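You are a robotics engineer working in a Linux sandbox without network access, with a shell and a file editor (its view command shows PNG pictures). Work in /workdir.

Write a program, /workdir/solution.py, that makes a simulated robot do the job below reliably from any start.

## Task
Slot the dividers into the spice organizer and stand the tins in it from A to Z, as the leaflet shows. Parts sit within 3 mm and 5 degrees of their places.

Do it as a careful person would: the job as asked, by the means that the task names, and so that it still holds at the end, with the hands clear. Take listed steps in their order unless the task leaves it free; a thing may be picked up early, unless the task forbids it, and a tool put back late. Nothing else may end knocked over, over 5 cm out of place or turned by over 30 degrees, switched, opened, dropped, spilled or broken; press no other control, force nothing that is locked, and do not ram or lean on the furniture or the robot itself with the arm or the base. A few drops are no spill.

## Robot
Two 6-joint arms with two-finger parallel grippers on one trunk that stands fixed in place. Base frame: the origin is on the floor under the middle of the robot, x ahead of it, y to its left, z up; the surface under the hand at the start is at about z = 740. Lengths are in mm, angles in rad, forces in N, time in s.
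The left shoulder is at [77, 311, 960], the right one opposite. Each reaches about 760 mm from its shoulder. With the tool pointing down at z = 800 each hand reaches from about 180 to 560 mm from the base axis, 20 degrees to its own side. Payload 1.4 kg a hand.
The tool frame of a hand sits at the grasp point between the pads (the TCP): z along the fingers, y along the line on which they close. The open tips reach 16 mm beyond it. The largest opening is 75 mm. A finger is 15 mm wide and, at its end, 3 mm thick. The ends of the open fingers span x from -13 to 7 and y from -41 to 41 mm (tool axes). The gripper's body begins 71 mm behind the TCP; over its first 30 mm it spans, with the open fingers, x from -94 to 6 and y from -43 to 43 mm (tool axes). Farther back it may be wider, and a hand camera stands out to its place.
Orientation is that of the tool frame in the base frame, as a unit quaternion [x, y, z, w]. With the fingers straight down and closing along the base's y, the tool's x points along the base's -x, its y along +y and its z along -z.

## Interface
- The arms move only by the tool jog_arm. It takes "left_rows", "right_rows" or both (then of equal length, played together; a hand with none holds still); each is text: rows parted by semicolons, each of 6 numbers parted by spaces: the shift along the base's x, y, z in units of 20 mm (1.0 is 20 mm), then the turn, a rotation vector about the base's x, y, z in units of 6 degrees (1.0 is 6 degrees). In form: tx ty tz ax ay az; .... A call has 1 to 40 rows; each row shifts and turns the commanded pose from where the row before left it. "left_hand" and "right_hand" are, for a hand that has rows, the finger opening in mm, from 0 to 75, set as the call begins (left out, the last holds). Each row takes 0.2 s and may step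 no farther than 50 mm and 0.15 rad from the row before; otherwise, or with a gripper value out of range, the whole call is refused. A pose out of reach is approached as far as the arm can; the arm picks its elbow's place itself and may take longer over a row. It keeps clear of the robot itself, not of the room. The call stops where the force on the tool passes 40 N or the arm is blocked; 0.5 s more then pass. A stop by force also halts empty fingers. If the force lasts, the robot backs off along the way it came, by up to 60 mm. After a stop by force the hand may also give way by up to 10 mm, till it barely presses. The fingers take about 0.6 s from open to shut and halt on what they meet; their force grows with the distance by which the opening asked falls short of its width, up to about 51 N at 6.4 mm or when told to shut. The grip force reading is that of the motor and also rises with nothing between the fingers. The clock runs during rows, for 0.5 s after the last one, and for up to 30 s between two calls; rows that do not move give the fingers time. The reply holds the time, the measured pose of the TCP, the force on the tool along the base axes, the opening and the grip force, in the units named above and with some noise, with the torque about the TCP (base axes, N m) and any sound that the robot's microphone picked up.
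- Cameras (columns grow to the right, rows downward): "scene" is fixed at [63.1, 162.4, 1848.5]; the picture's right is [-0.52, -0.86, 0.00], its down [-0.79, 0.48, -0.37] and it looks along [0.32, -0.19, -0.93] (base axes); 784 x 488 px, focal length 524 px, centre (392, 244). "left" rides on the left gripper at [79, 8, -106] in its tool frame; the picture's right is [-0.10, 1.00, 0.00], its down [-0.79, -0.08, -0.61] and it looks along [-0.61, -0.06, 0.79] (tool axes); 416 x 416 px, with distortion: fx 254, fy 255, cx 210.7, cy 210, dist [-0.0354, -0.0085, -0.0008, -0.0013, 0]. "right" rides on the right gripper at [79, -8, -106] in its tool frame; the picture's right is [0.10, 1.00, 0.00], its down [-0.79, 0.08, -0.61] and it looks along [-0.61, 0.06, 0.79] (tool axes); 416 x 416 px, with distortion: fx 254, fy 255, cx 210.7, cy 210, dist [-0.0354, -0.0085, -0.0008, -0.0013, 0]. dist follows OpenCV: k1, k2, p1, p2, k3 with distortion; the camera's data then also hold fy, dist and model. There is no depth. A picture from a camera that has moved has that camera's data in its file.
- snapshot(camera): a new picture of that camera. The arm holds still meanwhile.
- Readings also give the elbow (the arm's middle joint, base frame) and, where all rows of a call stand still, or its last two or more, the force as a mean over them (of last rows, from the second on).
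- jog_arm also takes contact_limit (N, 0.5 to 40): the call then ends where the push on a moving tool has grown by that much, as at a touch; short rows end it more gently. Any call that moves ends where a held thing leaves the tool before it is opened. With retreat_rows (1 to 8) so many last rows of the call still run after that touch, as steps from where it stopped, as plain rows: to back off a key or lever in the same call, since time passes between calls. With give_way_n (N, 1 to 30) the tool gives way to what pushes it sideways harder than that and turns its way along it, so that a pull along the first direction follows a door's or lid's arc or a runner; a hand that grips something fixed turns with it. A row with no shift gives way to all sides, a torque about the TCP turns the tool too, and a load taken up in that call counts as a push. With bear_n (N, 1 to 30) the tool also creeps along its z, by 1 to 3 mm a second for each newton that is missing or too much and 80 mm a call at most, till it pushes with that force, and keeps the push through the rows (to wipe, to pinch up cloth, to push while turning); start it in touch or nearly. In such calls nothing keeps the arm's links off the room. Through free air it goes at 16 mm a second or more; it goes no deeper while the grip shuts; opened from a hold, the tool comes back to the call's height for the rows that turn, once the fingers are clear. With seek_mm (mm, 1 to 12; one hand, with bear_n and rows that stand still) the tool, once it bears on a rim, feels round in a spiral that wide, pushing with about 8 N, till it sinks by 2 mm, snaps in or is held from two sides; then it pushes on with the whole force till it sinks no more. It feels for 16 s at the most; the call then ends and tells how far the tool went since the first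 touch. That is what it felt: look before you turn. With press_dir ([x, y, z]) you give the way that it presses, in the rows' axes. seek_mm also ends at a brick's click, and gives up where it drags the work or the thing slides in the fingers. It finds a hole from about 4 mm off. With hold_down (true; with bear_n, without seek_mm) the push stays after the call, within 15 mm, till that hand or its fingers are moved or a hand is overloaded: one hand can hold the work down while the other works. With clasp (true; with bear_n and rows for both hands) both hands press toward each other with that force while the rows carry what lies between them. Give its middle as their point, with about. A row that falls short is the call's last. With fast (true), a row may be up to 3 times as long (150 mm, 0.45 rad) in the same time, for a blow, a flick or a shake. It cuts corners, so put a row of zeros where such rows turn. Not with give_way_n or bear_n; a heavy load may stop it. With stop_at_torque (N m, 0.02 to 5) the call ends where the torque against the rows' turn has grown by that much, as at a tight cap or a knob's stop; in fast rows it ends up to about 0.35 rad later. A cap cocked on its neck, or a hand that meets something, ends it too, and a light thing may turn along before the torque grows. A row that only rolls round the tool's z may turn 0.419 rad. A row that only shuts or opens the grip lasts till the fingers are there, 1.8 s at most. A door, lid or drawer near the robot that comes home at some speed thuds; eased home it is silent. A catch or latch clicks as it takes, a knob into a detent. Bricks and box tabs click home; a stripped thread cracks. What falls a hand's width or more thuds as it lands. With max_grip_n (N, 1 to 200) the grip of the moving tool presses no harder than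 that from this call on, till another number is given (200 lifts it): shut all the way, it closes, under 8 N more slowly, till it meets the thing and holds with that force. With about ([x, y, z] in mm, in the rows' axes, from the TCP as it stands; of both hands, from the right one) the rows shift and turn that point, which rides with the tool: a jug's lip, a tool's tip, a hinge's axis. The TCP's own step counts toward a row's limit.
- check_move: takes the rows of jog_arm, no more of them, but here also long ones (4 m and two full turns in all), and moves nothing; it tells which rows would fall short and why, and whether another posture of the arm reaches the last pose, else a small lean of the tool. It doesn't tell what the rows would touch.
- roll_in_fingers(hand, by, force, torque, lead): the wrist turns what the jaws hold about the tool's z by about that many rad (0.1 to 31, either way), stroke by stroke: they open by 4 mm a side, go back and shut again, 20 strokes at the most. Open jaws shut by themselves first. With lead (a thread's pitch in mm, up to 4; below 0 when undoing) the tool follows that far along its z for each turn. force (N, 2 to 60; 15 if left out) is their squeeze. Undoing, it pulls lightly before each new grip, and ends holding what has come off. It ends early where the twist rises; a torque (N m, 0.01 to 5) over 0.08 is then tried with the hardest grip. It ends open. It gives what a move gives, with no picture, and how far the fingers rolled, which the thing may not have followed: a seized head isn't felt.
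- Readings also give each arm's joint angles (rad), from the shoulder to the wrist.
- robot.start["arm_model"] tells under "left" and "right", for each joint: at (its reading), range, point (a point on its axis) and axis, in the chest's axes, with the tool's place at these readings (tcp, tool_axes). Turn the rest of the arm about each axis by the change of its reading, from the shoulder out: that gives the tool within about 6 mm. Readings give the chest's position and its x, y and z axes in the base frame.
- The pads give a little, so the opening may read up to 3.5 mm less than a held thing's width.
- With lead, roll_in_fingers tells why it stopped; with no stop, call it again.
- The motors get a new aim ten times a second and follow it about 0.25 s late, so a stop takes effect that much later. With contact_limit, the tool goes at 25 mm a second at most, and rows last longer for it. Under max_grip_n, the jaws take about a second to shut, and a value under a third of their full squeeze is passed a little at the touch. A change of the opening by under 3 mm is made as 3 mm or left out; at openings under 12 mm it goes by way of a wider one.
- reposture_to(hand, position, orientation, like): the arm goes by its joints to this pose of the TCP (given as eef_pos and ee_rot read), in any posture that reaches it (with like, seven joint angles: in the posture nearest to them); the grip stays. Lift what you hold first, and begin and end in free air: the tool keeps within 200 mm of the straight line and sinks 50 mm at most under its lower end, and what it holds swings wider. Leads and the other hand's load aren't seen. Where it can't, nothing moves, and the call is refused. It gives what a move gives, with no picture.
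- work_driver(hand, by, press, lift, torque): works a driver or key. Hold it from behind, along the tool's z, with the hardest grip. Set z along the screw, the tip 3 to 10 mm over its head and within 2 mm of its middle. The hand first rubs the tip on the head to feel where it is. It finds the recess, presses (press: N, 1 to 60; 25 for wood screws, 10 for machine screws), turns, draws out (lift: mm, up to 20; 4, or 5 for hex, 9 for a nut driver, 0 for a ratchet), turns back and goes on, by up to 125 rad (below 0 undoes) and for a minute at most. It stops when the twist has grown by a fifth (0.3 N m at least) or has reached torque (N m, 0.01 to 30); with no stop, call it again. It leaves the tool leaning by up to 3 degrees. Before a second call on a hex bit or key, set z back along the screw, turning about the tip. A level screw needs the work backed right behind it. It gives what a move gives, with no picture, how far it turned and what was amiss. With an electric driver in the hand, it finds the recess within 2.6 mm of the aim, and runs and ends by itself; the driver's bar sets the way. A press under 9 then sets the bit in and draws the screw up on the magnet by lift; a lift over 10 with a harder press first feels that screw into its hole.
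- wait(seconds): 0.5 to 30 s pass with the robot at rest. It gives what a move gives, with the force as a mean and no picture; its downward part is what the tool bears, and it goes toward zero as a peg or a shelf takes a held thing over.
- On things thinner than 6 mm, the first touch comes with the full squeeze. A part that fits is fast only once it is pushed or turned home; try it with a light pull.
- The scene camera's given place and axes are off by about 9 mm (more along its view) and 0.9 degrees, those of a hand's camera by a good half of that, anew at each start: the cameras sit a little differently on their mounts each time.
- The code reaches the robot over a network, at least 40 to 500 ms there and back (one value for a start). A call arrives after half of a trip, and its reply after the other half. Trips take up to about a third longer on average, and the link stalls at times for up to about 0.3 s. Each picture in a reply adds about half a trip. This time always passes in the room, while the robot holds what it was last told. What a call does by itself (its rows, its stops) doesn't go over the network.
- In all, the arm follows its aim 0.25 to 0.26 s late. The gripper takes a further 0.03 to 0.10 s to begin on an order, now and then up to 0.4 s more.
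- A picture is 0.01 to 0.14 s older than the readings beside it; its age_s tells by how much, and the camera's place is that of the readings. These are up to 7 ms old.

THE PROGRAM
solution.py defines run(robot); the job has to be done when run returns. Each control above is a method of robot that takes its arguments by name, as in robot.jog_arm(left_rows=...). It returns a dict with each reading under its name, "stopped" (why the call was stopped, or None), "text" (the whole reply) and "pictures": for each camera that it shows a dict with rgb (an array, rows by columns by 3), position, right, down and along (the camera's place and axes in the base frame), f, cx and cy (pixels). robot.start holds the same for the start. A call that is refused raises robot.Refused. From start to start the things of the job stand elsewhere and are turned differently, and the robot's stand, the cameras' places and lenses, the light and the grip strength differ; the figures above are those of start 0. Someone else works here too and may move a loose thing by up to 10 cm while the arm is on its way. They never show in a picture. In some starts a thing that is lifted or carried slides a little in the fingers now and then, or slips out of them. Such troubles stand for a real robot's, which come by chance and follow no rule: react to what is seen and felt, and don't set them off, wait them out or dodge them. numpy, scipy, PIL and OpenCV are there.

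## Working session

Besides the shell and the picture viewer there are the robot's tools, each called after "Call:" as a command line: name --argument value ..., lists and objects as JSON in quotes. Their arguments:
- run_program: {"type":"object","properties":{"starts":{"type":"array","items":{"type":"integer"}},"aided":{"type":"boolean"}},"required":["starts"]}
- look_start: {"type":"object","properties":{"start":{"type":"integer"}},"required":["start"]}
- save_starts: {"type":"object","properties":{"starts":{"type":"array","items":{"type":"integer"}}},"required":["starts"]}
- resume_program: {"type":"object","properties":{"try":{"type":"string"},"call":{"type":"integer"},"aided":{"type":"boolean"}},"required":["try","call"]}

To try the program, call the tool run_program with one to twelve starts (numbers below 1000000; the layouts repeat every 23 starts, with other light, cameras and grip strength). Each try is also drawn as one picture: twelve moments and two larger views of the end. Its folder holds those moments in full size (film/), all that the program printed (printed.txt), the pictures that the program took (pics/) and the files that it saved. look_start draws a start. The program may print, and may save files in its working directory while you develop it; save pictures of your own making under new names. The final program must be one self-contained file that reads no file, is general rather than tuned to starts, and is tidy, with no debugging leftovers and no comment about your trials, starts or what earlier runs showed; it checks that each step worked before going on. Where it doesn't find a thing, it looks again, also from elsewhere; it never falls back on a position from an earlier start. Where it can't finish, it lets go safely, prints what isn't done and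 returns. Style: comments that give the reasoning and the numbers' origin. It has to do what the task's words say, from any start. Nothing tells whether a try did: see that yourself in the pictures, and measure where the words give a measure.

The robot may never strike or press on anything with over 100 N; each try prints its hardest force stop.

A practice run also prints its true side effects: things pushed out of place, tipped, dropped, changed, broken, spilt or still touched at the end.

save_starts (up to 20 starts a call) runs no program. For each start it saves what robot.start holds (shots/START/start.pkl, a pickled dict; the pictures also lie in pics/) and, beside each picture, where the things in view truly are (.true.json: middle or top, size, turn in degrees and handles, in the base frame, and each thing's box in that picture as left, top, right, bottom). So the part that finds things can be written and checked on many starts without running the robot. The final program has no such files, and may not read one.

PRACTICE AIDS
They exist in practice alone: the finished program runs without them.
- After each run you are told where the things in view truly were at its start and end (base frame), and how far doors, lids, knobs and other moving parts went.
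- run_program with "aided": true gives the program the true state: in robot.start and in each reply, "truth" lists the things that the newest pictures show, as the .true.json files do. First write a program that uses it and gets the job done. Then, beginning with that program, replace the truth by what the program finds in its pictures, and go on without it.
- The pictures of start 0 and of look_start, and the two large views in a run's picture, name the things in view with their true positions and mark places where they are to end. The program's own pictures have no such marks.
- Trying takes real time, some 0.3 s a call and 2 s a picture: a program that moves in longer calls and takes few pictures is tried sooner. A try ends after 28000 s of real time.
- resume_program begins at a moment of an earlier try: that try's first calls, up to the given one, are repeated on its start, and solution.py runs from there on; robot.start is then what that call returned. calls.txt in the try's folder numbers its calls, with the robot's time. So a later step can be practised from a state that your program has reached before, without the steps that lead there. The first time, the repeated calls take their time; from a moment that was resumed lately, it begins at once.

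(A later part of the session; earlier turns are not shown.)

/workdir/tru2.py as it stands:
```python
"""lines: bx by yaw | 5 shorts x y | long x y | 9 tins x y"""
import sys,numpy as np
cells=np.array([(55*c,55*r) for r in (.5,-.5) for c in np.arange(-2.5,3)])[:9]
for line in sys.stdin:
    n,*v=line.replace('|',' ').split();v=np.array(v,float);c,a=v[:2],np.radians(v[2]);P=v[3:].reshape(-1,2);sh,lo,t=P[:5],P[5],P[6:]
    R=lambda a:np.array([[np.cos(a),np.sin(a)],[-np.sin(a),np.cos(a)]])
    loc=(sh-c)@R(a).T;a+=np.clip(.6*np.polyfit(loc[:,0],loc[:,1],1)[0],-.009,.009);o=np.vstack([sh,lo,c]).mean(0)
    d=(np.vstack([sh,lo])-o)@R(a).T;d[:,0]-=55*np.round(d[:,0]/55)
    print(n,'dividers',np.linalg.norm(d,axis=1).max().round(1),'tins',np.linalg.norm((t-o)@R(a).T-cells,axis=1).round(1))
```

```bash
cd /workdir && cmp solution.py final_v4.py && echo same; python3 tru2.py <<'E'
207 408 -142 98.4 | 392 -33 400 -88 408 -142 417 -196 425 -251 | 408 -142 | 402 -284 393 -228 386 -174 378 -118 369 -65 360 -10 456 -275 448 -219 438 -165
209 468 -76 -103 | 494 31 481 -22 468 -76 455 -129 443 -183 | 468 -76 | 527 50 514 -2 501 -55 488 -109 476 -161 463 -216 472 64 462 12 448 -43
188 430 -103 81 | 449 5 439 -49 431 -103 422 -158 412 -212 | 430 -104 | 382 -235 391 -181 399 -126 408 -73 416 -18 425 37 436 -245 443 -191 453 -134
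189 411 -56 -41 | 328 17 369 -19 411 -56 453 -92 495 -128 | 411 -55 | 326 54 368 18 408 -17 450 -54 492 -90 533 -124 289 14 331 -23 371 -60
191 459 -194 -91 | 462 -85 461 -139 460 -194 458 -249 457 -304 | 459 -195 | 492 -58 489 -113 487 -167 486 -222 485 -278 484 -332 435 -56 288 -341 433 -167
194 366 -116 -141 | 452 -47 409 -82 366 -116 323 -151 280 -185 | 365 -116 | 490 -50 446 -86 405 -120 362 -155 319 -190 275 -223 457 -9 412 -42 369 -77
198 509 -19 -91 | 511 91 510 36 509 -19 508 -74 507 -129 | 509 -19 | 539 117 538 64 538 8 537 -47 536 -102 535 -157 484 120 483 64 482 9
200 453 -162 -117 | 503 -64 479 -113 454 -162 429 -211 404 -259 | 453 -162 | 542 -52 516 -101 491 -148 466 -198 441 -248 415 -298 492 -27 468 -76 442 -125
E
```

```text
same
207 dividers 0.7 tins [2.  0.5 1.1 1.3 0.5 0.6 1.1 0.5 1.6]
209 dividers 0.6 tins [1.7 0.2 0.5 0.6 1.5 0.3 1.  2.1 0.4]
188 dividers 0.8 tins [1.  1.2 0.2 1.2 0.8 0.6 1.6 2.1 1. ]
189 dividers 0.9 tins [1.5 1.7 0.5 1.2 1.2 1.  0.3 0.8 2.2]
191 dividers 0.8 tins [  2.2   0.7   0.6   0.5   0.7   0.3   0.3 272.1   0.9]
194 dividers 0.9 tins [1.3 1.4 0.6 0.4 0.7 1.3 1.4 1.3 1.1]
198 dividers 0.0 tins [1. 1. 1. 1. 1. 1. 1. 0. 0.]
200 dividers 0.9 tins [1.6 0.6 1.9 0.9 0.4 1.3 0.6 1.5 0.5]
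```

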